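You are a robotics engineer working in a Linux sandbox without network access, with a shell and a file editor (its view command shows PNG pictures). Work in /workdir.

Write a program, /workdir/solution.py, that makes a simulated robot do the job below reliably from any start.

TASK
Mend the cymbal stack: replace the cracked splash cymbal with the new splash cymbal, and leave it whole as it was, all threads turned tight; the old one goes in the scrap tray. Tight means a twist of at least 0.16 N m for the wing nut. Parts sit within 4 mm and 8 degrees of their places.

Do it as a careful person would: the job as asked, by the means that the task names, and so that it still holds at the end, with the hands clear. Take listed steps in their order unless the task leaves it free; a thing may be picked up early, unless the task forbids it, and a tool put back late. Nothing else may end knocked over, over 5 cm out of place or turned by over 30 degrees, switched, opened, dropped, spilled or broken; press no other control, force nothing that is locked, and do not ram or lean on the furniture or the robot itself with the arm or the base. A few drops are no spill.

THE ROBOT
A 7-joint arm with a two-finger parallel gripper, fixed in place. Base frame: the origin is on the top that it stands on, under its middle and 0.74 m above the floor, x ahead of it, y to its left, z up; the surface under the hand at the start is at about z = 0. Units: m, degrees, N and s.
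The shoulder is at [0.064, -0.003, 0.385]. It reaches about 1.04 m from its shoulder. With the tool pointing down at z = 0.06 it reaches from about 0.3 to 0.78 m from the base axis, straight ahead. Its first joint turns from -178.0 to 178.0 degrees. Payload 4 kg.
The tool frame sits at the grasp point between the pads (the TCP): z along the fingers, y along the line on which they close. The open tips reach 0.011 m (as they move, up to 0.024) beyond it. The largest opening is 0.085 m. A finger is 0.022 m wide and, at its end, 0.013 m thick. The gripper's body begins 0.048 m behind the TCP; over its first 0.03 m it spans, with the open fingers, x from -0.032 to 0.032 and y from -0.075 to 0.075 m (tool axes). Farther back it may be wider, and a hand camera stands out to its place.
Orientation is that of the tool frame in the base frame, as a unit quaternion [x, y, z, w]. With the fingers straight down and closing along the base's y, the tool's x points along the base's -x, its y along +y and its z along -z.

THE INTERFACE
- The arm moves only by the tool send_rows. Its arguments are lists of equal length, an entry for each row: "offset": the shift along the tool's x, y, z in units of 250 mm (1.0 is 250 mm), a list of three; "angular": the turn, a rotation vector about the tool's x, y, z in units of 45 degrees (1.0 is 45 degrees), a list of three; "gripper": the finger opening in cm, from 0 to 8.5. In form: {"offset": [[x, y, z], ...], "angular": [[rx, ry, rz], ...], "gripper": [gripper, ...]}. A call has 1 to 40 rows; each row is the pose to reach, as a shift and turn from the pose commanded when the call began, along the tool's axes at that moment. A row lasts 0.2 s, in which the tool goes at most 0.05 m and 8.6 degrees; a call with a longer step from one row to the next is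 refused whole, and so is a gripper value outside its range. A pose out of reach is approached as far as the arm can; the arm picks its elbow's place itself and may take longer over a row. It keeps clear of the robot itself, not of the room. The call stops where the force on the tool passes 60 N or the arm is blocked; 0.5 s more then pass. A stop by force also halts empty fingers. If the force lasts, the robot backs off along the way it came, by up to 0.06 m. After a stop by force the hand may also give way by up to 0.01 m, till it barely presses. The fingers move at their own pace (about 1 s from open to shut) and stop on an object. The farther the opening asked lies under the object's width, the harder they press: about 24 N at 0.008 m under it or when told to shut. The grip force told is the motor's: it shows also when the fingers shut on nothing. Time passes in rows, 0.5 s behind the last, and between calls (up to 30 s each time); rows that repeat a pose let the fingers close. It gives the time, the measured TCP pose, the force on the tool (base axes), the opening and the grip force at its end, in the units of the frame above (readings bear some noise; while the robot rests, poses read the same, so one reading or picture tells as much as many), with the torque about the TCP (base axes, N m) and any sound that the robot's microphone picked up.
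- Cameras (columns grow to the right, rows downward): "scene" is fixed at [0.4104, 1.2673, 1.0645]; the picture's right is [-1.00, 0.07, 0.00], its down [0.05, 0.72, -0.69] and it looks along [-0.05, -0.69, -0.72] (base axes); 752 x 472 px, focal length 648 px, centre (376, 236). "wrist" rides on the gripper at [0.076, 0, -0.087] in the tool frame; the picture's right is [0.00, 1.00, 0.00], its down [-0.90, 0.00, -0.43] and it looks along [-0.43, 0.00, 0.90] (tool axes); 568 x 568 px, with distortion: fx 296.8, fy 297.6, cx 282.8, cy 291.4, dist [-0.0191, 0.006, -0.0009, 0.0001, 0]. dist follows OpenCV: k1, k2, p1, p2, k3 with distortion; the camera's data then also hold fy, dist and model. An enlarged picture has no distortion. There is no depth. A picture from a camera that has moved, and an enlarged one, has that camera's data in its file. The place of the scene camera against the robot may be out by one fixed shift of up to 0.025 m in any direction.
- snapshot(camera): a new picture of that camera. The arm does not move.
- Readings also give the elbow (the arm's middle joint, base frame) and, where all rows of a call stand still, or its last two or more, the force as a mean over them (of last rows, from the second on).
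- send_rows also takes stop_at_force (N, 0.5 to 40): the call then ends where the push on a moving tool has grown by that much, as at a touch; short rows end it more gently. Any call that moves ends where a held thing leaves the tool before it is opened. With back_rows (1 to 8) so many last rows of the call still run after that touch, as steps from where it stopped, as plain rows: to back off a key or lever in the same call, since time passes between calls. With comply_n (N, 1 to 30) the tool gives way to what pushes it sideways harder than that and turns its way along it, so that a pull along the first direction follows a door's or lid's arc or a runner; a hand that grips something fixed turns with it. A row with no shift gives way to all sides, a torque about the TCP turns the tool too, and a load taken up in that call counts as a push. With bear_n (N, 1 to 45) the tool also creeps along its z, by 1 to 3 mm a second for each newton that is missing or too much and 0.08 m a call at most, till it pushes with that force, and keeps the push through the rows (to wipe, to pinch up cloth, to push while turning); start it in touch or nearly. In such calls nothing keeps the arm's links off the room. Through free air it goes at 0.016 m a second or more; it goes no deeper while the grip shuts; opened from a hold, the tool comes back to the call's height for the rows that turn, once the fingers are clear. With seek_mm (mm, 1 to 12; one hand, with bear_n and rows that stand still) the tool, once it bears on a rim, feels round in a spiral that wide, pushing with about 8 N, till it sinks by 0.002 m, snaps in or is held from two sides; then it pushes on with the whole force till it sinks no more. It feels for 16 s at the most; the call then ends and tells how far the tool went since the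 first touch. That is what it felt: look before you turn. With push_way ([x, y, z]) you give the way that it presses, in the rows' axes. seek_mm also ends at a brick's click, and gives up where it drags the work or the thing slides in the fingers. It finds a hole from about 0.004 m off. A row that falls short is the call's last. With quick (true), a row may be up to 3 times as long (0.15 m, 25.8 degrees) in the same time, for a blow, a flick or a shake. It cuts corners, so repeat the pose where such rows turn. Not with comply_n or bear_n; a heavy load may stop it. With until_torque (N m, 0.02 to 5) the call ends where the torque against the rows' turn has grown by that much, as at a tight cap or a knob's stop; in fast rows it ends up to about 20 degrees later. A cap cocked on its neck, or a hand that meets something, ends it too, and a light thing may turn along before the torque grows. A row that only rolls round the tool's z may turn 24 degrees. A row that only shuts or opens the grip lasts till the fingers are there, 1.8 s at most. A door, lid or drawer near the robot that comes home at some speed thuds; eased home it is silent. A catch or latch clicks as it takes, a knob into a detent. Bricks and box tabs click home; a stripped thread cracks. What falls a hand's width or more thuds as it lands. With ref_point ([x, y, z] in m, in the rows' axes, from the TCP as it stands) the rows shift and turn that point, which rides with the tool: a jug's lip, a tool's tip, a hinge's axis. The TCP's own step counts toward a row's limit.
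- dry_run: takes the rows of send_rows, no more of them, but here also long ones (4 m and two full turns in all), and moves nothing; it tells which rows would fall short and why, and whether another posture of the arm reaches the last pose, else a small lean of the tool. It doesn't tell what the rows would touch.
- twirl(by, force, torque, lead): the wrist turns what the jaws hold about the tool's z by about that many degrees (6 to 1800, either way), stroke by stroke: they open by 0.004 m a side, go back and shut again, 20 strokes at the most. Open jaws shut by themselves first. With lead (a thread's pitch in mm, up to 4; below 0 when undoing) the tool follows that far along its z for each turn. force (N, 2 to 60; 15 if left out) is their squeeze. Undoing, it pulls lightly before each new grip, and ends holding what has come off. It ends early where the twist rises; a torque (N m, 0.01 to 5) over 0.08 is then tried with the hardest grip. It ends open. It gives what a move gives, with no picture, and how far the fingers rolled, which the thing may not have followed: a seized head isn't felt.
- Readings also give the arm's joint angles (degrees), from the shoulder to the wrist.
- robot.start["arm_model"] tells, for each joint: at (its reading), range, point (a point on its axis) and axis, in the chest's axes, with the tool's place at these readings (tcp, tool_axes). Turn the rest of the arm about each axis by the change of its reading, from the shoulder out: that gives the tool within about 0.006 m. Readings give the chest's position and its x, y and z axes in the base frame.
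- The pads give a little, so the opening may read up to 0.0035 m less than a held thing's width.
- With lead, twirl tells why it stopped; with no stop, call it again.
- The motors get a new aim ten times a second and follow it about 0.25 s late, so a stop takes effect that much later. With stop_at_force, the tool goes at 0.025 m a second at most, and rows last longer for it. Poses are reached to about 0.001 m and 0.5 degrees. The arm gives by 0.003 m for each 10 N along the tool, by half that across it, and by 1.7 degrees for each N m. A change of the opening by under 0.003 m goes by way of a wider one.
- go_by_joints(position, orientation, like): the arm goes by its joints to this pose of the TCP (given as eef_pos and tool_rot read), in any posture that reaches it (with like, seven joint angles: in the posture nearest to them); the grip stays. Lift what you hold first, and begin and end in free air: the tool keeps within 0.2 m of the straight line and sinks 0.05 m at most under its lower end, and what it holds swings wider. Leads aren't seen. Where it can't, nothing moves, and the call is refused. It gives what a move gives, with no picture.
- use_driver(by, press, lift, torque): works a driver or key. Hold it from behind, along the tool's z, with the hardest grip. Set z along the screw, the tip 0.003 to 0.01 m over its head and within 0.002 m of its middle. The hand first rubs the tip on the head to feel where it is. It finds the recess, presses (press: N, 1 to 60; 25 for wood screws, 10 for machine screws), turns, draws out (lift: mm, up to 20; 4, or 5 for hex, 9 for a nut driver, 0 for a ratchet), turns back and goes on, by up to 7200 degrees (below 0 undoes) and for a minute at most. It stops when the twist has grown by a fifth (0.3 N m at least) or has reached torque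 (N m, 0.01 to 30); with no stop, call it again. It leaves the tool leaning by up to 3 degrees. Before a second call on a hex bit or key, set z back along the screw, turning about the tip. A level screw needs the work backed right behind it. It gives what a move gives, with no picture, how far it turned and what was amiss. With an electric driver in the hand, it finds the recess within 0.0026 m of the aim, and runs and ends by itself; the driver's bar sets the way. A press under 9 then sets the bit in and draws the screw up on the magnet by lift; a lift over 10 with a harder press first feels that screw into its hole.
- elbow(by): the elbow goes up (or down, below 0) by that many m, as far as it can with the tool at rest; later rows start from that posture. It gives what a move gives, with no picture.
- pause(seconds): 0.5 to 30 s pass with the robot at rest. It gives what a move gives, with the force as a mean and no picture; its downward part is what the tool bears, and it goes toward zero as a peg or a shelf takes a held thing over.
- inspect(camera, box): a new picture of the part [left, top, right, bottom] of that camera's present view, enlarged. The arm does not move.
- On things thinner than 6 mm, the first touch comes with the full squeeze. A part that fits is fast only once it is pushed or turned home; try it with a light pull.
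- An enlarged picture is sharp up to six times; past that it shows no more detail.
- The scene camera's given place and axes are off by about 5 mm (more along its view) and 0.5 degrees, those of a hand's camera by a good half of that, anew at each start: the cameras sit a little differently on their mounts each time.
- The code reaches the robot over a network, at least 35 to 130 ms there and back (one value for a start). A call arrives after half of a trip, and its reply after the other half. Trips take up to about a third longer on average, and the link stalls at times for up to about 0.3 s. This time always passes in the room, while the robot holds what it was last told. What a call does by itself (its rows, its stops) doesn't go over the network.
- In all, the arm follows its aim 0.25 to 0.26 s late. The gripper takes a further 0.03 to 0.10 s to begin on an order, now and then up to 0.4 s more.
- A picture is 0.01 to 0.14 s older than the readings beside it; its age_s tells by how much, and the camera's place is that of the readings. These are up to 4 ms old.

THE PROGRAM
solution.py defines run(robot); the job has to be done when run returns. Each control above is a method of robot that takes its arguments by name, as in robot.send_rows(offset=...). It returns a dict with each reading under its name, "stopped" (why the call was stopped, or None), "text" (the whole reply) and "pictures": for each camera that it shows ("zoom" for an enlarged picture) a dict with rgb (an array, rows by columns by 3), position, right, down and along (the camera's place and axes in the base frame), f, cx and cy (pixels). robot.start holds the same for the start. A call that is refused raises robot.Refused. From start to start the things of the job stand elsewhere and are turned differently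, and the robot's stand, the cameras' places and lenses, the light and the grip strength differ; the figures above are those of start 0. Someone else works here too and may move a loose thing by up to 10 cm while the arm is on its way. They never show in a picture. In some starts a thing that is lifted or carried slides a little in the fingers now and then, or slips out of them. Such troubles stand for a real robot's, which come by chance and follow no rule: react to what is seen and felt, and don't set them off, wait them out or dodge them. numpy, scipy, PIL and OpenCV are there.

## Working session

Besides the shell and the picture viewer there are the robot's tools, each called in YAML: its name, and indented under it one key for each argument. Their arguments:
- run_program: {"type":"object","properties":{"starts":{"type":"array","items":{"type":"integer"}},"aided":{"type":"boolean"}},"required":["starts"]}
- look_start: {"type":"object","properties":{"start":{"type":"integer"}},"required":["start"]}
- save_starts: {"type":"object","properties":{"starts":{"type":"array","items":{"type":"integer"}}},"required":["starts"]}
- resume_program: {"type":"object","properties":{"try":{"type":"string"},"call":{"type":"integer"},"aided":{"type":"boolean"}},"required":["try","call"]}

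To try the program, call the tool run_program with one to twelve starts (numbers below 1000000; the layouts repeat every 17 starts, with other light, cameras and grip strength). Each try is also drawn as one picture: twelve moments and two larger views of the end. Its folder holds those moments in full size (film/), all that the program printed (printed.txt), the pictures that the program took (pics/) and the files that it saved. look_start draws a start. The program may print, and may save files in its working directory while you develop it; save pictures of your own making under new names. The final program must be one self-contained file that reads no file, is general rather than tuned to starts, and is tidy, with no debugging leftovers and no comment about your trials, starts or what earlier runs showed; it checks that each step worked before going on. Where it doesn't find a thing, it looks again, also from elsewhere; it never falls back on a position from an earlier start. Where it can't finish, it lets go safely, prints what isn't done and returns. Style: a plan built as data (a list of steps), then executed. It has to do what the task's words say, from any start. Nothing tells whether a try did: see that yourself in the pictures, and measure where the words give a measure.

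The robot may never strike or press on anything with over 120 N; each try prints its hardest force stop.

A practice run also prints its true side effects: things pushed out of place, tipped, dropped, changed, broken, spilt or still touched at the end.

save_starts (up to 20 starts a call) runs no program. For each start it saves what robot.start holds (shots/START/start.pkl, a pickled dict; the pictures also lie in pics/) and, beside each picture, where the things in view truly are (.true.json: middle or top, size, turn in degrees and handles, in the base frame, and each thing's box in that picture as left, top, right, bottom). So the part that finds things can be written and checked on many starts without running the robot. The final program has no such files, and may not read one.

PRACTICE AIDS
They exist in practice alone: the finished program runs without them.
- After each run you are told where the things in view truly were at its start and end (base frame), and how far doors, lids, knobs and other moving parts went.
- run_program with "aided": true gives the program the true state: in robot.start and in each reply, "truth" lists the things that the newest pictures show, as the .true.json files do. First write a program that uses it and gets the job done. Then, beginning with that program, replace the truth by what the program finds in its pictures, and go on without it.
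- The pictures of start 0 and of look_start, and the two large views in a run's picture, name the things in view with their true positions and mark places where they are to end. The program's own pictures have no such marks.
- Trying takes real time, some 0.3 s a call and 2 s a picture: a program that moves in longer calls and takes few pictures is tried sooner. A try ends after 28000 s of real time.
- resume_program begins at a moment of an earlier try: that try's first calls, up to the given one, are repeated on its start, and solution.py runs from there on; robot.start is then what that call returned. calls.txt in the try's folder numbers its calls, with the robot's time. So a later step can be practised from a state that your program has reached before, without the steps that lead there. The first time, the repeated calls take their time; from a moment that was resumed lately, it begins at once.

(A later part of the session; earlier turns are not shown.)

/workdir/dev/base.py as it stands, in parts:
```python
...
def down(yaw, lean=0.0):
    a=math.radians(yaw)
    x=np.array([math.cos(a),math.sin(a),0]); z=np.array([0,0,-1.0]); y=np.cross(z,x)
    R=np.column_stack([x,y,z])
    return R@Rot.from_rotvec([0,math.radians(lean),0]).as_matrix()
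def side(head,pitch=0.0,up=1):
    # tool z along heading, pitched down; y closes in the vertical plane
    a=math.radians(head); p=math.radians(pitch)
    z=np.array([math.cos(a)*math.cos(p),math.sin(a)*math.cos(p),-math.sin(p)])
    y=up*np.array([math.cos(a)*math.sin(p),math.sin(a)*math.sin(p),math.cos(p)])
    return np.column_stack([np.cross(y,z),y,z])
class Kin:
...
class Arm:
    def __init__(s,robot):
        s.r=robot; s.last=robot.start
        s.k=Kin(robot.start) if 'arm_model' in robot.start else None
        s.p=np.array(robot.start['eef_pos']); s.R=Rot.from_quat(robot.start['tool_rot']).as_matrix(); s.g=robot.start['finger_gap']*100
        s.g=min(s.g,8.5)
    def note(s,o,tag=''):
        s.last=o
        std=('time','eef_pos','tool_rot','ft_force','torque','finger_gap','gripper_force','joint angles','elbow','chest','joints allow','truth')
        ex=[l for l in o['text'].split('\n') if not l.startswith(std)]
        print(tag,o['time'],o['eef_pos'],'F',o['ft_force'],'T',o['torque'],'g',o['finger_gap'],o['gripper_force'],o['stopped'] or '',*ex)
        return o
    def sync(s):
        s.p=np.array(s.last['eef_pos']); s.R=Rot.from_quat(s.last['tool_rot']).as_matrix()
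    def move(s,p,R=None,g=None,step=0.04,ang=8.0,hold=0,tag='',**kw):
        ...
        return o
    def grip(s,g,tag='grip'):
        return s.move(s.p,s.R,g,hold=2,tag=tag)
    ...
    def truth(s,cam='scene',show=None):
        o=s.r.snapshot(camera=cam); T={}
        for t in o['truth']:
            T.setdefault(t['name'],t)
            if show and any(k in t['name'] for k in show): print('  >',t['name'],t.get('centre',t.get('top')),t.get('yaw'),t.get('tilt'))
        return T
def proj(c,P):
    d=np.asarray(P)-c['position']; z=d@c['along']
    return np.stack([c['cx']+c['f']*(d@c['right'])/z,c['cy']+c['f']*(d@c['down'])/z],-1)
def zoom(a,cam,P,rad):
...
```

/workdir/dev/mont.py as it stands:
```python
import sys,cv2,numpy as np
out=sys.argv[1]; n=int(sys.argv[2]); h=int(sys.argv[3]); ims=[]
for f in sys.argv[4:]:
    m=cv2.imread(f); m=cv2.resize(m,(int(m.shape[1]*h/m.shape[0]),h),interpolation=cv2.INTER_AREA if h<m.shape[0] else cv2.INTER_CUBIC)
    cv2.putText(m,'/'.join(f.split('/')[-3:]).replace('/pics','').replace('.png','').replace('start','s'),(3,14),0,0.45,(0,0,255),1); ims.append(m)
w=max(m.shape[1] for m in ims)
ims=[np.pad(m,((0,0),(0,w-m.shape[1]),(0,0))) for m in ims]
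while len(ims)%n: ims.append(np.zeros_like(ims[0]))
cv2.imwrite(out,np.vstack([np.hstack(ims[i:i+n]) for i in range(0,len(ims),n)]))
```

```bash
cd /workdir && cat dev/base.py > solution.py; cat >> solution.py <<'EOF'

def run(robot):
    a=Arm(robot); a.R=down(0); 
    C=np.array([0.53,0.02,0]); Z=np.array([0,0,1.])
    import builtins
    a.note=lambda o,tag='': (setattr(a,'last',o), tag and print(tag,o['eef_pos'],o['ft_force'],o['finger_gap']))
    a.p=np.array(robot.start['eef_pos']); a.R=Rot.from_quat(robot.start['tool_rot']).as_matrix()
    a.move(C+0.168*Z,down(0))
    for i in range(20):
        a.grip(0,'')
        a.move(a.p+0.0003*Z,down(90),ang=23)
        a.move(a.p+0.0003*Z,down(180),ang=23)
        p=a.p.copy()
        a.move(p+0.003*Z,hold=2,tag='pull'); T=a.truth(show=['wing'])
        if a.last['ft_force'][2]>-2.5:
            zoom(a,'wrist',[0.53,0.02,0.15],0.04)
            a.move(p+0.03*Z,step=0.002,stop_at_force=6,tag='up'); T=a.truth(show=['wing'])
            if not a.last['stopped']: break
        a.move(p,down(180))
        a.grip(6.2,'')
        a.move(a.p,down(90),ang=23);a.move(a.p,down(0),ang=23)
    zoom(a,'wrist',[0.53,0.02,0.16],0.05)
EOF
```

```text
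(no output)
```

resume_program:
  try: "007_start8"
  call: 83
  aided: true

```text
start 8: the program ran to its end; ended at 179 s after 46 calls; force stops 0; side effects: stack nut is still touched; picture: runs/008_start8/film.png
truly, at the start (base frame, m): cymbal stand middle [0.53, 0.02, 0.075], turned 180.0 degrees; new splash cymbal middle [0.309, 0.043, 0.074], turned -178.0 degrees; cup chime middle [0.53, 0.02, 0.131], turned -180.0 degrees; cymbal felt middle [0.53, 0.02, 0.129], turned 180.0 degrees; wing nut middle [0.53, 0.02, 0.147], turned 180.0 degrees; cracked splash cymbal middle [0.53, 0.02, 0.101], turned -180.0 degrees; scrap tray top [0.785, -0.118, 0.004], turned -176.0 degrees; cymbal holder middle [0.309, 0.043, 0.046], turned -178.0 degrees; cymbal leaflet middle [0.298, -0.225, 0.133], turned 180.0 degrees
truly, at the end (base frame, m): cymbal stand middle [0.53, 0.02, 0.075], turned -180.0 degrees; new splash cymbal middle [0.309, 0.043, 0.074], turned -178.0 degrees; cup chime middle [0.53, 0.02, 0.131], turned -180.0 degrees; cymbal felt middle [0.53, 0.02, 0.129], turned -180.0 degrees; wing nut middle [0.531, 0.021, 0.185], turned -21.0 degrees; cracked splash cymbal middle [0.53, 0.02, 0.101], turned -180.0 degrees; scrap tray top [0.785, -0.118, 0.004], turned -176.0 degrees; cymbal holder middle [0.309, 0.043, 0.046], turned -178.0 degrees; scrap tray middle [0.785, -0.118, 0.013], turned -176.0 degrees; cymbal leaflet middle [0.298, -0.225, 0.133], turned 180.0 degrees
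pull [0.5297, 0.0202, 0.1692] [-0.1, 0.3, -6.4] 0.0204
  > wing nut [0.53, 0.02, 0.153] -23.0 0
pull [0.5298, 0.02, 0.169] [0.3, 0.7, -7.9] 0.0203
  > wing nut [0.53, 0.02, 0.153] 158.0 0
pull [0.5291, 0.0199, 0.1703] [-3.0, 2.8, -6.6] 0.0205
  > wing nut [0.53, 0.02, 0.154] -22.0 0
pull [0.529, 0.0197, 0.1699] [-5.3, 2.1, -7.9] 0.0203
  > wing nut [0.53, 0.02, 0.155] 158.0 0
pull [0.5306, 0.0202, 0.1733] [-0.1, -1.0, -0.2] 0.0203
  > wing nut [0.53, 0.02, 0.158] -21.0 1
up [0.5309, 0.0206, 0.2009] [0.9, 0.0, -0.4] 0.0203
  > wing nut [0.531, 0.021, 0.185] -21.0 1
```

```bash
cd /workdir && cat > dev/ortho.py <<'EOF'
import sys,json; sys.path.insert(0,'dev')
from base import *
def truth(s):
    seen={}
    for c in ('scene','wrist'):
        for t in json.load(open(f'shots/{s}/pics/000_{c}.true.json'))['things']: seen.setdefault(t['name'],t)
    return seen
if __name__=='__main__':
  outs=[]
  for s in (0,11):
    st=pickle.load(open(f'shots/{s}/start.pkl','rb')); c=st['pictures']['scene']; T=truth(s)['cymbal stand']
    a=math.radians(T['yaw']); U=np.array([math.cos(a),math.sin(a),0]); V=np.array([-U[1],U[0],0]); C=np.array(T['centre'][:2]+[0])
    u,v=np.meshgrid(np.arange(-0.8,1.0,0.002),np.arange(0.6,-0.5,-0.002))
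    m=proj(c,C+u[...,None]*U+v[...,None]*V).astype(np.float32); o=cv2.remap(c['rgb'][...,::-1].copy(),m[...,0],m[...,1],cv2.INTER_CUBIC)
    for k in range(-8,11): cv2.line(o,((k+8)*50,0),((k+8)*50,550),(0,255,0),1); cv2.putText(o,str(k/10),((k+8)*50+2,12),0,.4,(0,0,255))
    for k in range(-5,7): cv2.line(o,(0,(6-k)*50),(900,(6-k)*50),(0,255,0),1); cv2.putText(o,str(k/10),(2,(6-k)*50-2),0,.4,(0,0,255))
    outs.append(o)
  o2=[]
  for s in (0,2,7,10,11,16):
    st=pickle.load(open(f'shots/{s}/start.pkl','rb')); c=st['pictures']['scene']
    x,y=np.meshgrid(np.arange(-0.3,0.3,0.002),np.arange(0.3,-0.3,-0.002))
    m=proj(c,np.stack([x,y,x*0+0.1],-1)).astype(np.float32); o=cv2.remap(c['rgb'][...,::-1].copy(),m[...,0],m[...,1],cv2.INTER_CUBIC)
    o=(255*(o/255)**0.6).astype(np.uint8)
    for k in range(7): cv2.line(o,(k*50,0),(k*50,300),(0,255,0),1); cv2.line(o,(0,k*50),(300,k*50),(0,255,0),1)
    cv2.putText(o,str(s),(4,20),0,.7,(0,0,255),2); o2.append(o)
  cv2.imwrite('v/m.png',np.vstack([np.hstack(outs),np.hstack(o2)]))
  for s in range(17):
    TT=truth(s); T=TT['cymbal stand']; a=math.radians(T['yaw']); M=np.array([[math.cos(a),math.sin(a)],[-math.sin(a),math.cos(a)]]); C=np.array(T['centre'][:2])
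    print(s,'base',np.round(M@-C,2),*[(n.split()[-1] if 'new' not in n else 'new')+str(np.round(M@(np.array(t.get('centre',t.get('top'))[:2])-C),2)) for n,t in TT.items() if n in('new splash cymbal','scrap tray','cymbal leaflet')])
EOF
python3 dev/ortho.py
```

```text
0 base [0.53 0.02] new[0.21 0.06] tray[-0.24  0.1 ]
1 base [0.53 0.02] new[ 0.23 -0.04] tray[-0.23  0.09]
2 base [0.53 0.02] new[0.21 0.01] tray[-0.25  0.14] leaflet[0.23 0.24]
3 base [0.53 0.02] new[0.19 0.05] tray[-0.27  0.11]
4 base [0.53 0.02] new[ 0.19 -0.06] tray[-0.26  0.13]
5 base [ 0.53 -0.03] new[0.19 0.05] tray[-0.23  0.1 ]
6 base [0.53 0.02] new[0.22 0.03] tray[-0.23  0.09]
7 base [0.48 0.02] new[0.2  0.04] tray[-0.25  0.11] leaflet[0.29 0.26]
8 base [0.53 0.02] new[ 0.22 -0.02] tray[-0.26  0.14] leaflet[0.23 0.25]
9 base [0.53 0.02] new[ 0.19 -0.05] tray[-0.25  0.13] leaflet[0.22 0.22]
10 base [-0.47  0.12] new[ 0.23 -0.  ] tray[-0.23  0.09]
11 base [ 0.48 -0.03] new[ 0.19 -0.  ] tray[-0.26  0.13] leaflet[0.24 0.22]
12 base [ 0.53 -0.03] new[0.21 0.01] tray[-0.26  0.12] leaflet[0.27 0.26]
13 base [0.53 0.02] new[0.24 0.04] tray[-0.27  0.11] leaflet[0.28 0.26]
14 base [0.48 0.02] new[0.2  0.04] tray[-0.24  0.15]
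15 base [ 0.48 -0.03] new[ 0.2  -0.01] tray[-0.25  0.12] leaflet[0.23 0.25]
16 base [ 0.48 -0.03] new[0.19 0.03] tray[-0.25  0.11]
```

View /workdir/v/m.png

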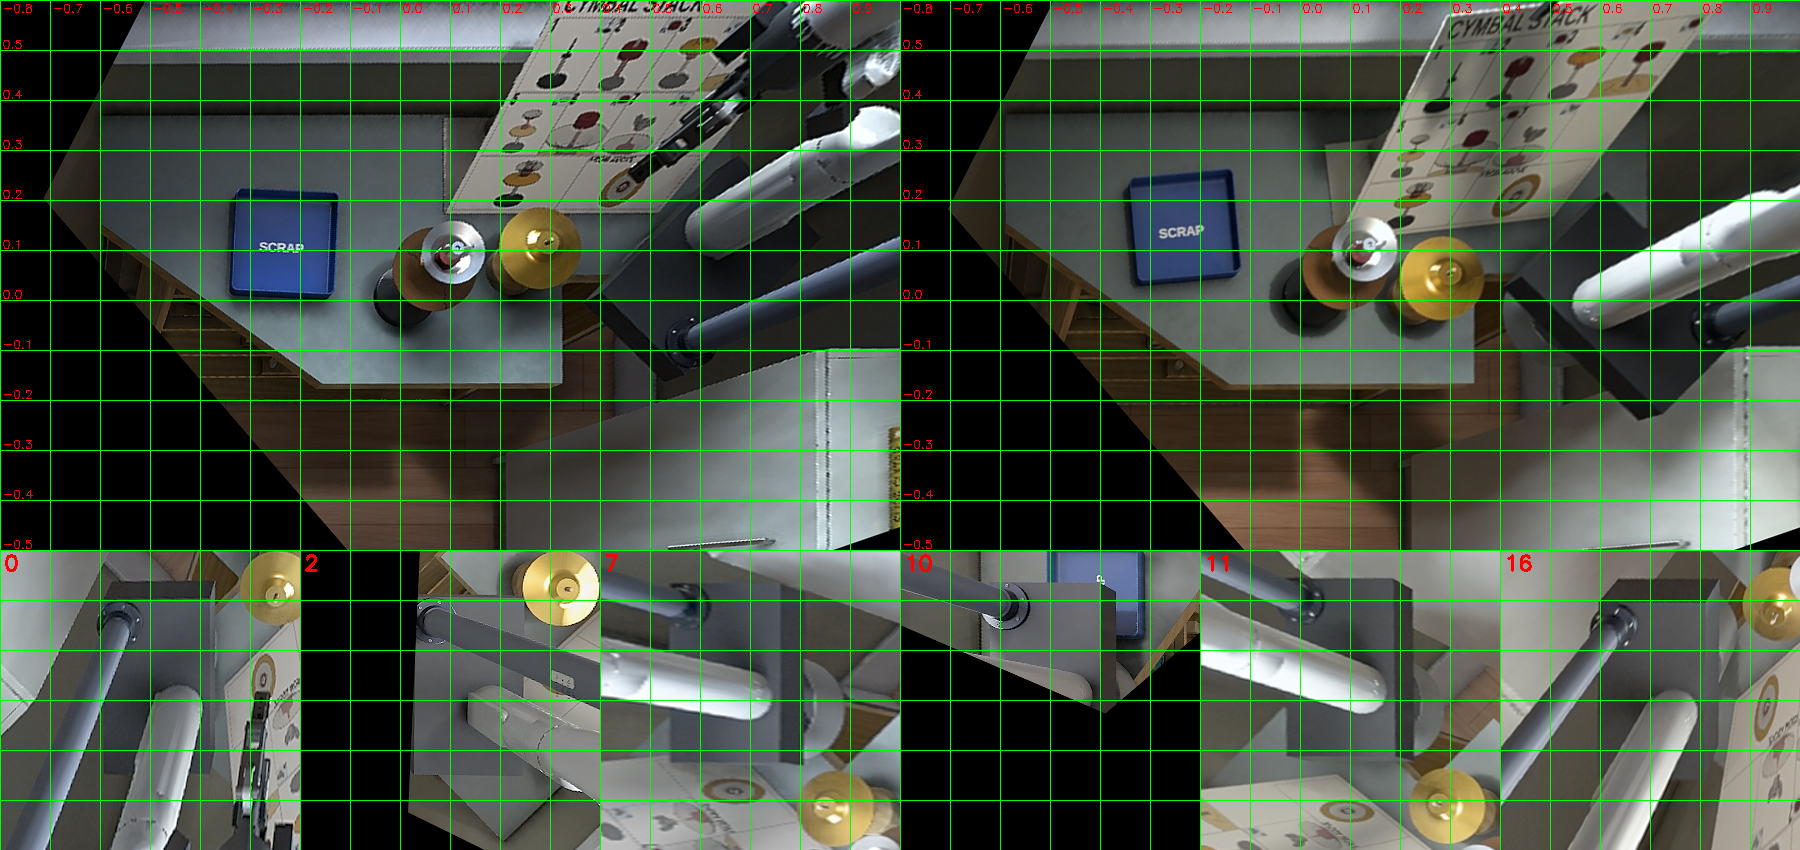

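```bash
cd /workdir && tail -2 runs/008_start8/calls.txt; python3 - <<'EOF'
s=open('dev/base.py').read()
s=s.replace("""        print(tag,o['time'],o['eef_pos'],'F',o['ft_force'],'T',o['torque'],'g',o['finger_gap'],o['gripper_force'],o['stopped'] or '',*ex)""",
"""        ex=[l[:70] for l in ex if not l.startswith('mean force')]
        if tag or o['stopped'] or ex: print(tag,o['time'],o['eef_pos'],'F',o['ft_force'],'T',o['torque'],'g',o['finger_gap'],o['gripper_force'],*ex)""")
s=s.replace("""    def grip(s,g""","""    def fine(s,p,R=None,tag='',n=2):
        p=np.array(p,float); s.move(p,R,hold=1)
        for i in range(n):
            e=p-np.array(s.last['eef_pos'])
            if np.linalg.norm(e)<0.0004: break
            s.move(s.p+e,hold=1)
        if tag: print(tag,s.last['eef_pos'],'want',p)
    def grip(s,g""")
s=s.replace("""        s.k=Kin(robot.start) if 'arm_model' in robot.start else None""","""        s.k=Kin(robot.start if 'arm_model' in robot.start else pickle.load(open('/workdir/shots/8/start.pkl','rb')))""")
open('dev/base.py','w').write(s)
EOF
cat dev/base.py > solution.py; cat >> solution.py <<'EOF'

def run(robot):
    print(robot.start.keys())
    a=Arm(robot); a.g=0
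    C=np.array([0.53,0.02,0]); Z=np.array([0,0,1.])
    a.move([0.44,0.14,0.2],down(180))
    a.move([0.44,0.14,0.04]); a.move([0.44,0.14,0.02],step=0.005,stop_at_force=3,tag='nutdown')
    a.grip(4); a.move([0.44,0.14,0.2],down(180),g=4.2)
    a.move(C+0.2*Z); zoom(a,'wrist',C+0.135*Z,0.04)
    a.fine(C+0.165*Z,tag='over')
    a.move(C+0.14*Z,step=0.004,stop_at_force=2,tag='touch'); a.sync(); a.move(a.p+0.001*Z,hold=1,tag='back')
    zoom(a,'wrist',C+0.135*Z,0.05)
    a.grip(3.2); a.move(a.p+0.04*Z,step=0.005,tag='lift'); a.truth(show=['felt','chime','nut'])
    zoom(a,'wrist',C+0.16*Z,0.05)
EOF
```

```text
128 179.3 s snapshot
129 179.4 s inspect
```

resume_program:
  try: "008_start8"
  call: 129
  aided: true

```text
start 8: the program ran to its end; ended at 198 s after 17 calls; force stops 0; side effects: none; picture: runs/009_start8/film.png
truly, at the start (base frame, m): cymbal stand middle [0.53, 0.02, 0.075], turned 180.0 degrees; new splash cymbal middle [0.309, 0.043, 0.074], turned -178.0 degrees; cup chime middle [0.53, 0.02, 0.131], turned -180.0 degrees; cymbal felt middle [0.53, 0.02, 0.129], turned 180.0 degrees; wing nut middle [0.53, 0.02, 0.147], turned 180.0 degrees; cracked splash cymbal middle [0.53, 0.02, 0.101], turned -180.0 degrees; scrap tray top [0.785, -0.118, 0.004], turned -176.0 degrees; cymbal holder middle [0.309, 0.043, 0.046], turned -178.0 degrees; cymbal leaflet middle [0.298, -0.225, 0.133], turned 180.0 degrees
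truly, at the end (base frame, m): cymbal stand middle [0.53, 0.02, 0.075], turned -180.0 degrees; new splash cymbal middle [0.309, 0.043, 0.074], turned -178.0 degrees; cup chime middle [0.53, 0.02, 0.131], turned -180.0 degrees; cymbal felt middle [0.53, 0.02, 0.129], turned -180.0 degrees; wing nut middle [0.438, 0.14, 0.012], turned -22.0 degrees; cracked splash cymbal middle [0.53, 0.02, 0.101], turned -180.0 degrees; scrap tray top [0.785, -0.118, 0.004], turned -176.0 degrees; cymbal holder middle [0.309, 0.043, 0.046], turned -178.0 degrees; scrap tray middle [0.785, -0.118, 0.013], turned -176.0 degrees; cymbal leaflet middle [0.298, -0.225, 0.133], turned 180.0 degrees
dict_keys(['stopped', 'text', 'time', 'eef_pos', 'tool_rot', 'ft_force', 'torque', 'finger_gap', 'gripper_force', 'joint angles', 'elbow', 'chest position', 'chest axes', '2.81 times; it has an f, cx and cy of its own', 'truth', 'pictures', 'arm_model'])
nutdown 181.7 [0.4376, 0.14, 0.0272] F [-0.3, 0.3, 0.6] T [0.0, 0.02, 0.03] g 0.0203 27.1 stopped in row 4: the force on the tool changed by as much as was aske
grip 183.3 [0.4377, 0.14, 0.0272] F [-0.1, 0.3, -0.5] T [-0.01, -0.03, -0.02] g 0.0408 0.1
over [0.5305, 0.0202, 0.1654] want [0.53  0.02  0.165]
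touch 192.9 [0.5308, 0.0202, 0.1569] F [-0.9, 0.4, 2.6] T [0.04, -0.03, -0.01] g 0.0419 0.0 stopped in row 5: the force on the tool changed by as much as was aske
back 194.0 [0.5301, 0.0195, 0.158] F [-0.5, 0.5, 0.0] T [0.0, -0.02, -0.03] g 0.0419 0.1
grip 195.5 [0.5302, 0.0196, 0.1582] F [0.7, 0.3, 0.3] T [0.02, 0.0, -0.01] g 0.032 0.2
lift 197.9 [0.5296, 0.0192, 0.1972] F [-0.7, -0.4, 0.7] T [0.01, 0.03, 0.03] g 0.032 0.0
  > cup chime [0.53, 0.02, 0.131] -180.0 0
  > cymbal felt [0.53, 0.02, 0.129] -180.0 0
  > wing nut [0.438, 0.14, 0.012] -22.0 0
```

```bash
cd /workdir; python3 dev/mont.py v/m.png 3 500 $(ls runs/009_start8/pics/*zoom.png | tail -3)
```

```text
(no output)
```

View /workdir/v/m.png

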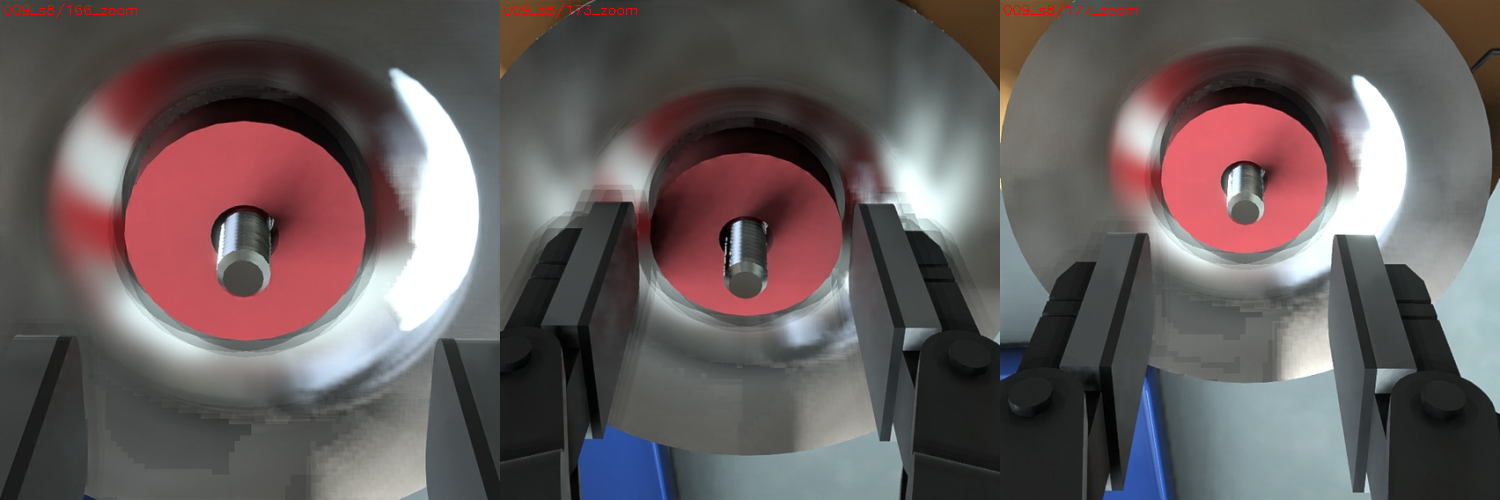

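```bash
cd /workdir && tail -1 runs/009_start8/calls.txt; cat dev/base.py > solution.py; cat >> solution.py <<'EOF'

def hd(h): return np.array([math.cos(math.radians(h)),math.sin(math.radians(h)),0])
def run(robot):
    a=Arm(robot)
    C=np.array([0.53,0.02,0]); Z=np.array([0,0,1.])
    H=-50; S=np.array([0.66,0.07,0])
    a.move(C+0.25*Z,g=1.2)
    a.move(S+0.25*Z,down(100)); a.move(S+0.25*Z,side(-80,90,1)); 
    S=np.array([0.66,0.0,0])
    a.move(S+0.2*Z,side(-80,60,1)); print(a.last['joint angles'])
    for o,ps in ((1.2,(60,45,35,30,25,20)),(3.0,(20,25,30,45))):
        for p in ps:
            a.move(S+0.055*Z,side(-80,p,1),g=o)
            a.move(S+0.0*Z,step=0.01,stop_at_force=3)
            R=Rot.from_quat(a.last['tool_rot']).as_matrix(); print('  pitch',p,round(math.degrees(math.asin(-R[2,2])),2))
            a.move(S+0.055*Z)
    print(a.last['joint angles'])
EOF
```

```text
146 198.1 s inspect
```

resume_program:
  try: "009_start8"
  call: 146
  aided: true

```text
start 8: the program ran to its end; ended at 242 s after 34 calls; force stops 0; side effects: none; picture: runs/010_start8/film.png
truly, at the start (base frame, m): cymbal stand middle [0.53, 0.02, 0.075], turned 180.0 degrees; new splash cymbal middle [0.309, 0.043, 0.074], turned -178.0 degrees; cup chime middle [0.53, 0.02, 0.131], turned -180.0 degrees; cymbal felt middle [0.53, 0.02, 0.129], turned 180.0 degrees; wing nut middle [0.53, 0.02, 0.147], turned 180.0 degrees; cracked splash cymbal middle [0.53, 0.02, 0.101], turned -180.0 degrees; scrap tray top [0.785, -0.118, 0.004], turned -176.0 degrees; cymbal holder middle [0.309, 0.043, 0.046], turned -178.0 degrees; cymbal leaflet middle [0.298, -0.225, 0.133], turned 180.0 degrees
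truly, at the end (base frame, m): cymbal stand middle [0.53, 0.02, 0.075], turned -180.0 degrees; new splash cymbal middle [0.309, 0.043, 0.074], turned -178.0 degrees; cup chime middle [0.531, 0.02, 0.131], turned -178.0 degrees; cymbal felt middle [0.53, 0.02, 0.129], turned -178.0 degrees; wing nut middle [0.439, 0.14, 0.012], turned -22.0 degrees; cracked splash cymbal middle [0.529, 0.02, 0.101], turned -179.0 degrees; scrap tray top [0.785, -0.118, 0.004], turned -176.0 degrees; scrap tray middle [0.785, -0.118, 0.013], turned -176.0 degrees; cymbal holder middle [0.309, 0.043, 0.046], turned -178.0 degrees; cymbal leaflet middle [0.298, -0.225, 0.133], turned 180.0 degrees
[8.0, 53.0, -13.7, 71.2, 44.6, 68.1, -28.7]
 210.2 [0.6617, 0.0001, 0.0284] F [1.1, 0.5, 0.4] T [0.0, -0.01, -0.01] g 0.0117 0.1 stopped in row 4: the force on the tool changed by as much as was aske
  pitch 60 59.98
 214.2 [0.6593, 0.0004, 0.0283] F [1.0, 2.2, 1.7] T [-0.03, 0.09, -0.07] g 0.0117 0.1 stopped in row 4: the force on the tool changed by as much as was aske
  pitch 45 45.27
 218.2 [0.6592, -0.0001, 0.0302] F [-0.8, -0.3, 1.2] T [0.03, 0.04, 0.03] g 0.0117 0.0 stopped in row 4: the force on the tool changed by as much as was aske
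  pitch 35 35.01
 221.6 [0.6601, -0.0001, 0.0328] F [-1.2, -0.5, 1.0] T [0.01, 0.02, 0.01] g 0.0117 0.0 stopped in row 4: the force on the tool changed by as much as was aske
  pitch 30 29.9
 225.2 [0.6603, -0.0004, 0.0355] F [0.5, -0.7, 1.0] T [0.01, 0.0, 0.02] g 0.0117 0.1 stopped in row 3: the force on the tool changed by as much as was aske
  pitch 25 24.9
 228.6 [0.6591, 0.0008, 0.0372] F [-1.2, -0.2, 1.8] T [0.04, 0.03, 0.02] g 0.0117 0.2 stopped in row 3: the force on the tool changed by as much as was aske
  pitch 20 20.04
 231.6 [0.6612, 0.0001, 0.0451] F [-0.8, 1.3, 0.2] T [0.0, 0.02, 0.01] g 0.0298 0.1 stopped in row 2: the force on the tool changed by as much as was aske
  pitch 20 20.2
 234.7 [0.6604, 0.0004, 0.0424] F [-0.4, 0.0, 0.7] T [0.05, 0.02, 0.02] g 0.0298 0.0 stopped in row 3: the force on the tool changed by as much as was aske
  pitch 25 24.88
 237.9 [0.6591, -0.0004, 0.0394] F [-0.9, -1.0, 1.4] T [0.04, -0.01, 0.02] g 0.0298 0.0 stopped in row 3: the force on the tool changed by as much as was aske
  pitch 30 29.77
 241.6 [0.6605, -0.0001, 0.0342] F [-0.1, 0.1, 1.6] T [0.01, -0.01, 0.0] g 0.0298 0.0 stopped in row 4: the force on the tool changed by as much as was aske
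  pitch 45 44.92
[22.1, 71.9, 2.4, 68.5, 49.2, 61.6, -43.7]
```

```bash
cd /workdir && cat >> dev/base.py <<'EOF'
def hd(h): return np.array([math.cos(math.radians(h)),math.sin(math.radians(h)),0])
Z=np.array([0,0,1.])
EOF
cat dev/base.py > solution.py; cat >> solution.py <<'EOF'

def run(robot):
    a=Arm(robot)
    C=np.array([0.53,0.02,0])
    H=-50; d=hd(H)
    a.move(C+0.25*Z,g=2.0)
    a.move(C-0.1*d+0.27*Z,side(H,90,1)); a.move(C-0.1*d+0.25*Z,side(H,16,1)); print(a.last['joint angles'])
    R=side(H,16,1); z=R[:,2]
    rim=C-0.054*d+0.1403*Z
    G=rim-0.005*z       # tips 18 mm in
    a.move(G-0.04*z); zoom(a,'wrist',C+0.13*Z,0.07)
    a.fine(G,tag='at'); a.grip(0); a.truth(show=['chime','felt']); zoom(a,'wrist',C+0.13*Z,0.07)
    a.move(a.p+0.04*Z,step=0.005,tag='lift',stop_at_force=5); a.truth(show=['chime','felt']); zoom(a,'wrist',C+0.17*Z,0.07)
    robot.pause(seconds=2); a.note(robot.pause(seconds=2),'w'); print(a.last['mean force'] if 'mean force' in a.last else a.last.keys())
    P=np.array([0.67,0.10,0])
    def rimat(t):
        t=math.radians(t); return P-d*(-0.0205+0.0745*math.cos(t)-0.0193*math.sin(t))+Z*(0.0745*math.sin(t)+0.0193*math.cos(t))
    R=side(H,40,1); z=R[:,2]
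    a.move(rimat(24)+0.13*Z-0.005*z,step=0.02)
    a.move(rimat(24)+0.015*Z-0.005*z,R,step=0.02,tag='over'); a.truth(show=['chime','felt'])
    a.move(rimat(24)-0.01*Z-0.005*z,step=0.003,stop_at_force=2); print(rimat(24)-0.005*z)
    a.sync(); off=a.p-(rimat(24)-0.005*z)
    a.grip(1.2); a.truth(show=['chime'])
    for t in (16,8,3):
        a.move(rimat(t)+off-0.005*z-0.004*z*(24-t)/21+0.005*R[:,1],R,step=0.003,stop_at_force=4,tag='rock'); a.truth(show=['chime'])
    zoom(a,'wrist',P+0.01*Z,0.07)
    a.move(a.p-0.03*d,step=0.005); a.truth(show=['chime','felt'])
    a.move(a.p+0.1*Z)
    zoom(a,'wrist',P+0.01*Z,0.07)
EOF
```

```text
(no output)
```

resume_program:
  try: "009_start8"
  call: 146
  aided: true

```text
start 8: the program ran to its end; ended at 235 s after 33 calls; force stops 0; side effects: none; picture: runs/011_start8/film.png
truly, at the start (base frame, m): cymbal stand middle [0.53, 0.02, 0.075], turned 180.0 degrees; new splash cymbal middle [0.309, 0.043, 0.074], turned -178.0 degrees; cup chime middle [0.53, 0.02, 0.131], turned -180.0 degrees; cymbal felt middle [0.53, 0.02, 0.129], turned 180.0 degrees; wing nut middle [0.53, 0.02, 0.147], turned 180.0 degrees; cracked splash cymbal middle [0.53, 0.02, 0.101], turned -180.0 degrees; scrap tray top [0.785, -0.118, 0.004], turned -176.0 degrees; cymbal holder middle [0.309, 0.043, 0.046], turned -178.0 degrees; cymbal leaflet middle [0.298, -0.225, 0.133], turned 180.0 degrees
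truly, at the end (base frame, m): cymbal stand middle [0.53, 0.02, 0.075], turned -180.0 degrees; new splash cymbal middle [0.309, 0.043, 0.074], turned -178.0 degrees; cymbal felt middle [0.53, 0.02, 0.115], turned -180.0 degrees; cup chime middle [0.671, 0.101, 0.01], turned 179.0 degrees; cymbal felt middle [0.672, 0.1, 0.008], turned 179.0 degrees; wing nut middle [0.439, 0.14, 0.012], turned -22.0 degrees; cracked splash cymbal middle [0.53, 0.02, 0.101], turned -180.0 degrees; scrap tray top [0.785, -0.118, 0.004], turned -176.0 degrees; cymbal holder middle [0.309, 0.043, 0.046], turned -178.0 degrees; scrap tray middle [0.785, -0.118, 0.013], turned -176.0 degrees
[51.6, 52.3, -6.7, 117.1, 73.0, 82.1, -81.4]
at [0.4929, 0.0654, 0.1414] want [0.4922 0.065  0.1417]
grip 211.9 [0.492, 0.0646, 0.1415] F [0.4, -0.5, 0.0] T [-0.11, 0.01, 0.02] g 0.0021 21.5
  > cymbal felt [0.53, 0.02, 0.115] -180.0 0
  > cup chime [0.53, 0.02, 0.131] 180.0 1
  > cymbal felt [0.53, 0.019, 0.129] 180.0 1
lift 214.6 [0.493, 0.066, 0.1814] F [-0.7, -0.6, -0.6] T [0.12, 0.06, -0.03] g 0.0021 21.5
  > cymbal felt [0.53, 0.02, 0.115] -180.0 0
  > cup chime [0.531, 0.021, 0.17] 180.0 1
  > cymbal felt [0.53, 0.021, 0.168] 180.0 1
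w 220.0 [0.493, 0.0661, 0.181] F [0.4, 0.6, -1.1] T [0.0, 0.05, 0.0] g 0.0021 21.5
[-0.12, -0.02, -1.04]
over 224.5 [0.6433, 0.1338, 0.0671] F [-0.6, 0.1, -1.2] T [0.03, 0.05, 0.02] g 0.0021 22.2
  > cymbal felt [0.53, 0.02, 0.115] -180.0 0
  > cup chime [0.675, 0.097, 0.034] -177.0 24
  > cymbal felt [0.675, 0.096, 0.031] -177.0 24
 226.7 [0.6427, 0.1337, 0.0514] F [-0.5, 0.5, -1.2] T [0.03, 0.02, 0.02] g 0.0021 21.3 stopped in row 7: the force on the tool changed by as much as was aske
[0.642  0.1334 0.0511]
grip 228.1 [0.6427, 0.1338, 0.0513] F [-0.6, 0.5, -0.4] T [0.06, -0.01, 0.0] g 0.0119 0.6
  > cup chime [0.674, 0.097, 0.017] -178.0 20
rock 229.2 [0.6402, 0.1375, 0.0475] F [-0.1, 0.7, -0.3] T [-0.01, -0.03, 0.01] g 0.0119 0.4
  > cup chime [0.673, 0.098, 0.015] -179.0 16
rock 230.7 [0.6355, 0.142, 0.0381] F [-0.7, -0.4, -0.1] T [0.01, -0.03, 0.03] g 0.0119 0.2
  > cup chime [0.672, 0.1, 0.013] 180.0 7
rock 232.0 [0.6346, 0.1439, 0.0336] F [-0.1, -0.1, -0.5] T [0.02, 0.02, -0.03] g 0.0119 0.7
  > cup chime [0.672, 0.1, 0.011] 179.0 3
  > cymbal felt [0.53, 0.02, 0.115] -180.0 0
  > cup chime [0.671, 0.101, 0.01] 179.0 0
  > cymbal felt [0.672, 0.1, 0.008] 179.0 0
```

```bash
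cd /workdir; head -12 runs/011_start8/printed.txt; python3 dev/mont.py v/m.png 3 500 $(ls runs/011_start8/pics/*zoom.png | tail -5)
```

```text
[51.6, 52.3, -6.7, 117.1, 73.0, 82.1, -81.4]
at [0.4929, 0.0654, 0.1414] want [0.4922 0.065  0.1417]
grip 211.9 [0.492, 0.0646, 0.1415] F [0.4, -0.5, 0.0] T [-0.11, 0.01, 0.02] g 0.0021 21.5
  > cymbal felt [0.53, 0.02, 0.115] -180.0 0
  > cup chime [0.53, 0.02, 0.131] 180.0 1
  > cymbal felt [0.53, 0.019, 0.129] 180.0 1
lift 214.6 [0.493, 0.066, 0.1814] F [-0.7, -0.6, -0.6] T [0.12, 0.06, -0.03] g 0.0021 21.5
  > cymbal felt [0.53, 0.02, 0.115] -180.0 0
  > cup chime [0.531, 0.021, 0.17] 180.0 1
  > cymbal felt [0.53, 0.021, 0.168] 180.0 1
w 220.0 [0.493, 0.0661, 0.181] F [0.4, 0.6, -1.1] T [0.0, 0.05, 0.0] g 0.0021 21.5
[-0.12, -0.02, -1.04]
```

View /workdir/v/m.png

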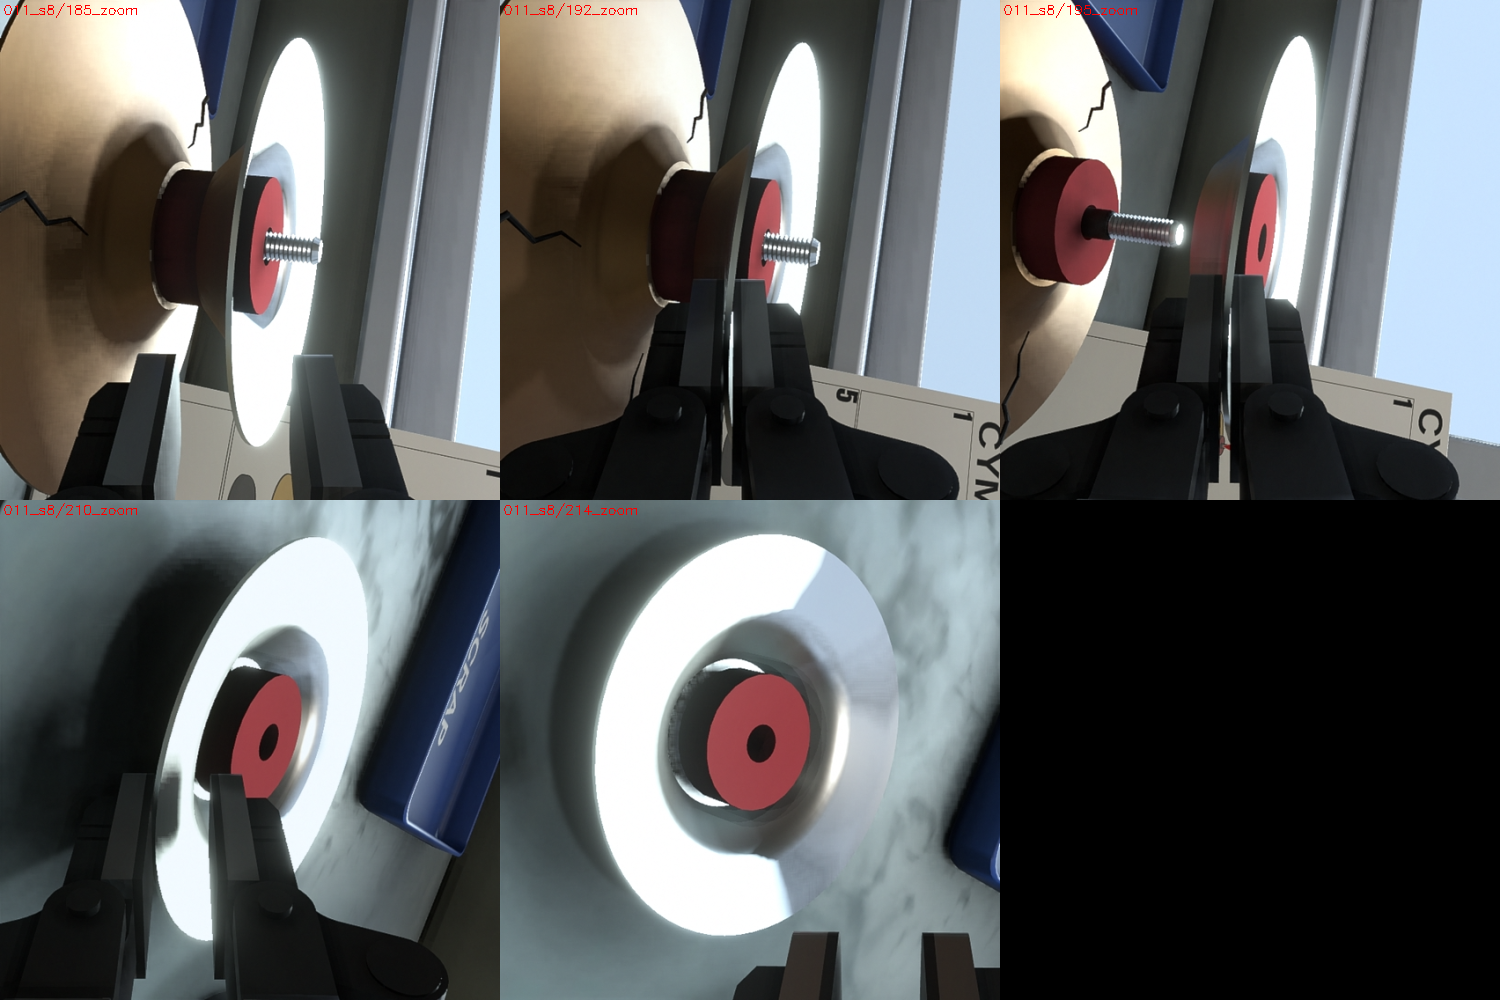

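```bash
cd /workdir && tail -1 runs/011_start8/calls.txt; cat dev/base.py > solution.py; cat >> solution.py <<'EOF'

def run(robot):
    a=Arm(robot)
    C=np.array([0.53,0.02,0]); N=np.array([0.309,0.043,0]); TR=np.array([0.785,-0.118,0])
    a.move(a.p+0.1*Z); a.move(C+0.22*Z,side(-50,90,1),g=5)
    a.fine(C+0.134*Z); a.grip(3.0); a.move(C+0.2*Z,step=0.01,tag='felt'); zoom(a,'wrist',C+0.17*Z,0.05)
    F=np.array([0.6,-0.14,0]); a.move(F+0.2*Z); a.move(F+0.04*Z); a.move(F+0.015*Z,step=0.005,stop_at_force=2); a.grip(5); a.move(F+0.24*Z)
    def rim(B,top,d,t):
        t=math.radians(t); u,w=0.094,-0.01475
        return B+Z*(top-0.0015)+0.018*d-d*(u*math.cos(t)-w*math.sin(t))+Z*(u*math.sin(t)+w*math.cos(t))
    def take(B,top,H,P,name):
        d=hd(H); R=side(H,P,1); z=R[:,2]; y=R[:,1]
        G=rim(B,top,d,0)+0.005*z+0.009*y
        a.move(G-0.05*z+0.08*Z,R,g=2.4); a.move(G-0.05*z,tag='pre'); print(a.last['joint angles']); a.fine(G,tag='at')
        t=P+9.6
        off=a.p-G
        a.move(rim(B,top,d,t)+0.005*z+0.0112*y+off,step=0.004,tag='raise'); a.truth(show=[name])
        a.move(rim(B,top,d,t)+0.005*z+0.005*y+off,g=1.2,step=0.002)
        a.move(rim(B,top,d,t)+0.005*z+off,g=0,step=0.002,hold=2,tag='shut'); a.truth(show=[name]); zoom(a,'wrist',B+top*Z,0.09)
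    take(C,0.109,-52,-3,'cracked')
    a.move(a.p+0.06*Z,step=0.005,stop_at_force=5,tag='lift'); a.truth(show=['cracked','felt']); a.note(robot.pause(seconds=2),'w'); print(a.last['mean force'])
    zoom(a,'wrist',C+0.15*Z,0.09)
    H=-45; d=hd(H); R=side(H,22,1); t=math.radians(31.6)
    far=TR+0.074*d+0.004*Z; G=far-0.147*(d*math.cos(t)-Z*math.sin(t))
    a.move(np.r_[G[:2],0.19]); a.move(G+0.02*Z,R,tag='overtray'); print(a.last['joint angles'])
    a.move(G-0.01*Z,step=0.004,stop_at_force=1.5); a.truth(show=['cracked']); print(G)
    a.sync(); a.grip(1.6); a.truth(show=['cracked'])
    a.move(a.p-0.022*d-0.015*Z,step=0.003,stop_at_force=4,tag='ease'); a.truth(show=['cracked'])
    a.move(a.p-0.03*d,step=0.003,stop_at_force=4,tag='out'); a.truth(show=['cracked'])
    a.move(a.p+0.15*Z)
    a.move(C-0.1*hd(-60)+0.22*Z,side(-60,3,1))
    take(N,0.082,-85,3,'new')
    a.move(a.p+0.1*Z,step=0.005,stop_at_force=5,tag='lift'); a.truth(show=['new','holder']); zoom(a,'wrist',N+0.18*Z,0.09)
EOF
```

```text
179 235.3 s inspect
```

resume_program:
  try: "011_start8"
  call: 179
  aided: true

```text
start 8: the program ran to its end; ended at 306 s after 54 calls; force stops 0; side effects: stack splash is still touched; picture: runs/012_start8/film.png
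truly, at the start (base frame, m): cymbal stand middle [0.53, 0.02, 0.075], turned 180.0 degrees; new splash cymbal middle [0.309, 0.043, 0.074], turned -178.0 degrees; cup chime middle [0.53, 0.02, 0.131], turned -180.0 degrees; cymbal felt middle [0.53, 0.02, 0.129], turned 180.0 degrees; wing nut middle [0.53, 0.02, 0.147], turned 180.0 degrees; cracked splash cymbal middle [0.53, 0.02, 0.101], turned -180.0 degrees; scrap tray top [0.785, -0.118, 0.004], turned -176.0 degrees; cymbal holder middle [0.309, 0.043, 0.046], turned -178.0 degrees; cymbal leaflet middle [0.298, -0.225, 0.133], turned 180.0 degrees
truly, at the end (base frame, m): new splash cymbal middle [0.309, 0.045, 0.176], turned -178.0 degrees; cup chime middle [0.672, 0.101, 0.01], turned 180.0 degrees; cymbal felt middle [0.672, 0.1, 0.008], turned 180.0 degrees; cracked splash cymbal middle [0.785, -0.118, 0.013], turned -173.0 degrees; scrap tray top [0.785, -0.118, 0.004], turned -176.0 degrees; cymbal holder middle [0.309, 0.043, 0.046], turned -178.0 degrees; cymbal leaflet middle [0.298, -0.225, 0.133], turned 180.0 degrees
ol changed by as much as was aske
grip 252.1 [0.5998, -0.1399, 0.0247] F [0.5, 0.0, -0.1] T [0.0, -0.02, -0.03] g 0.0499 0.1
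pre 259.3 [0.4529, 0.115, 0.0993] F [-0.6, 0.0, 0.0] T [-0.01, 0.02, 0.02] g 0.0241 0.1
[78.4, 91.4, 23.9, 93.8, 48.4, 71.6, -78.2]
at [0.486, 0.0771, 0.102] want [0.486  0.0763 0.102 ]
raise 264.0 [0.4865, 0.0785, 0.1141] F [0.2, -0.5, -0.6] T [-0.02, -0.03, -0.02] g 0.0241 0.3
  > cracked splash cymbal [0.53, 0.02, 0.103] -180.0 6
shut 267.9 [0.4864, 0.0779, 0.1035] F [0.6, 0.6, 0.2] T [0.02, 0.0, 0.01] g 0.0023 21.8
  > cracked splash cymbal [0.529, 0.02, 0.103] -180.0 7
lift 271.1 [0.4861, 0.0786, 0.164] F [0.5, -0.3, 0.4] T [0.06, 0.09, -0.01] g 0.0023 21.9
  > cymbal felt [0.53, 0.02, 0.101] -180.0 0
  > cymbal felt [0.599, -0.139, 0.006] -179.0 0
  > cymbal felt [0.672, 0.1, 0.008] 180.0 0
  > cracked splash cymbal [0.529, 0.021, 0.163] -180.0 7
w 273.7 [0.4861, 0.0784, 0.1637] F [0.6, -0.1, -1.4] T [0.08, 0.04, 0.01] g 0.0023 21.8
[0.19, -0.11, -1.2]
overtray 277.4 [0.7481, -0.082, 0.1024] F [-0.1, 0.6, -1.7] T [0.05, 0.06, 0.0] g 0.0023 22.5
[41.3, 82.0, 46.0, 90.6, 92.5, 21.8, -83.6]
 279.6 [0.7489, -0.0819, 0.0803] F [-0.1, 0.5, -0.4] T [-0.03, -0.03, -0.02] g 0.0023 21.9 stopped in row 8: the force on the tool changed by as much as was aske
  > cracked splash cymbal [0.793, -0.129, 0.05] -169.0 31
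[ 0.7488 -0.0818  0.081 ]
grip 281.1 [0.7488, -0.0818, 0.0801] F [-0.3, 0.1, -0.7] T [0.01, 0.02, 0.02] g 0.0163 1.0
  > cracked splash cymbal [0.793, -0.129, 0.046] -170.0 28
ease 283.6 [0.7331, -0.0667, 0.0642] F [0.3, -0.7, -0.9] T [-0.02, -0.01, -0.01] g 0.0163 0.2
  > cracked splash cymbal [0.788, -0.123, 0.037] -172.0 19
out 286.3 [0.7118, -0.046, 0.0653] F [-0.1, 0.1, -0.1] T [0.03, 0.0, 0.01] g 0.0163 0.0
  > cracked splash cymbal [0.785, -0.118, 0.013] -173.0 0
pre 292.8 [0.2973, 0.1621, 0.0791] F [0.3, 0.4, 0.5] T [0.02, -0.02, -0.02] g 0.024 0.1
[77.1, 90.0, 19.7, 74.4, 15.7, 96.4, -67.0]
at [0.3036, 0.1135, 0.0736] want [0.3029 0.1133 0.0745]
raise 297.8 [0.3034, 0.1136, 0.0959] F [0.5, 0.0, -0.2] T [0.02, 0.01, -0.01] g 0.024 0.0
  > new splash cymbal [0.309, 0.043, 0.077] -177.0 12
shut 301.0 [0.3036, 0.1142, 0.0847] F [0.4, 0.5, 0.9] T [-0.12, -0.01, 0.02] g 0.0027 21.9
  > new splash cymbal [0.309, 0.043, 0.077] -178.0 12
lift 305.8 [0.3039, 0.1158, 0.185] F [-0.3, -0.2, -1.3] T [0.1, 0.01, -0.05] g 0.0027 22.0
  > new splash cymbal [0.309, 0.045, 0.176] -178.0 13
  > cymbal holder [0.309, 0.043, 0.046] -178.0 0
```

```bash
cd /workdir; head -18 runs/012_start8/printed.txt; python3 dev/mont.py v/m.png 3 500 $(ls runs/012_start8/pics/*zoom.png | tail -5)
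```

```text
grip 243.9 [0.5304, 0.0194, 0.1338] F [-0.2, 0.1, 0.1] T [-0.01, 0.01, 0.01] g 0.0367 20.8
felt 245.9 [0.5297, 0.0209, 0.2026] F [-0.5, 1.4, 0.3] T [-0.01, 0.0, -0.02] g 0.0367 20.8
 250.7 [0.5994, -0.1393, 0.0247] F [-0.3, -0.2, -0.3] T [-0.01, 0.03, 0.07] g 0.0367 21.1 stopped in row 5: the force on the tool changed by as much as was aske
grip 252.1 [0.5998, -0.1399, 0.0247] F [0.5, 0.0, -0.1] T [0.0, -0.02, -0.03] g 0.0499 0.1
pre 259.3 [0.4529, 0.115, 0.0993] F [-0.6, 0.0, 0.0] T [-0.01, 0.02, 0.02] g 0.0241 0.1
[78.4, 91.4, 23.9, 93.8, 48.4, 71.6, -78.2]
at [0.486, 0.0771, 0.102] want [0.486  0.0763 0.102 ]
raise 264.0 [0.4865, 0.0785, 0.1141] F [0.2, -0.5, -0.6] T [-0.02, -0.03, -0.02] g 0.0241 0.3
  > cracked splash cymbal [0.53, 0.02, 0.103] -180.0 6
shut 267.9 [0.4864, 0.0779, 0.1035] F [0.6, 0.6, 0.2] T [0.02, 0.0, 0.01] g 0.0023 21.8
  > cracked splash cymbal [0.529, 0.02, 0.103] -180.0 7
lift 271.1 [0.4861, 0.0786, 0.164] F [0.5, -0.3, 0.4] T [0.06, 0.09, -0.01] g 0.0023 21.9
  > cymbal felt [0.53, 0.02, 0.101] -180.0 0
  > cymbal felt [0.599, -0.139, 0.006] -179.0 0
  > cymbal felt [0.672, 0.1, 0.008] 180.0 0
  > cracked splash cymbal [0.529, 0.021, 0.163] -180.0 7
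w 273.7 [0.4861, 0.0784, 0.1637] F [0.6, -0.1, -1.4] T [0.08, 0.04, 0.01] g 0.0023 21.8
[0.19, -0.11, -1.2]
```

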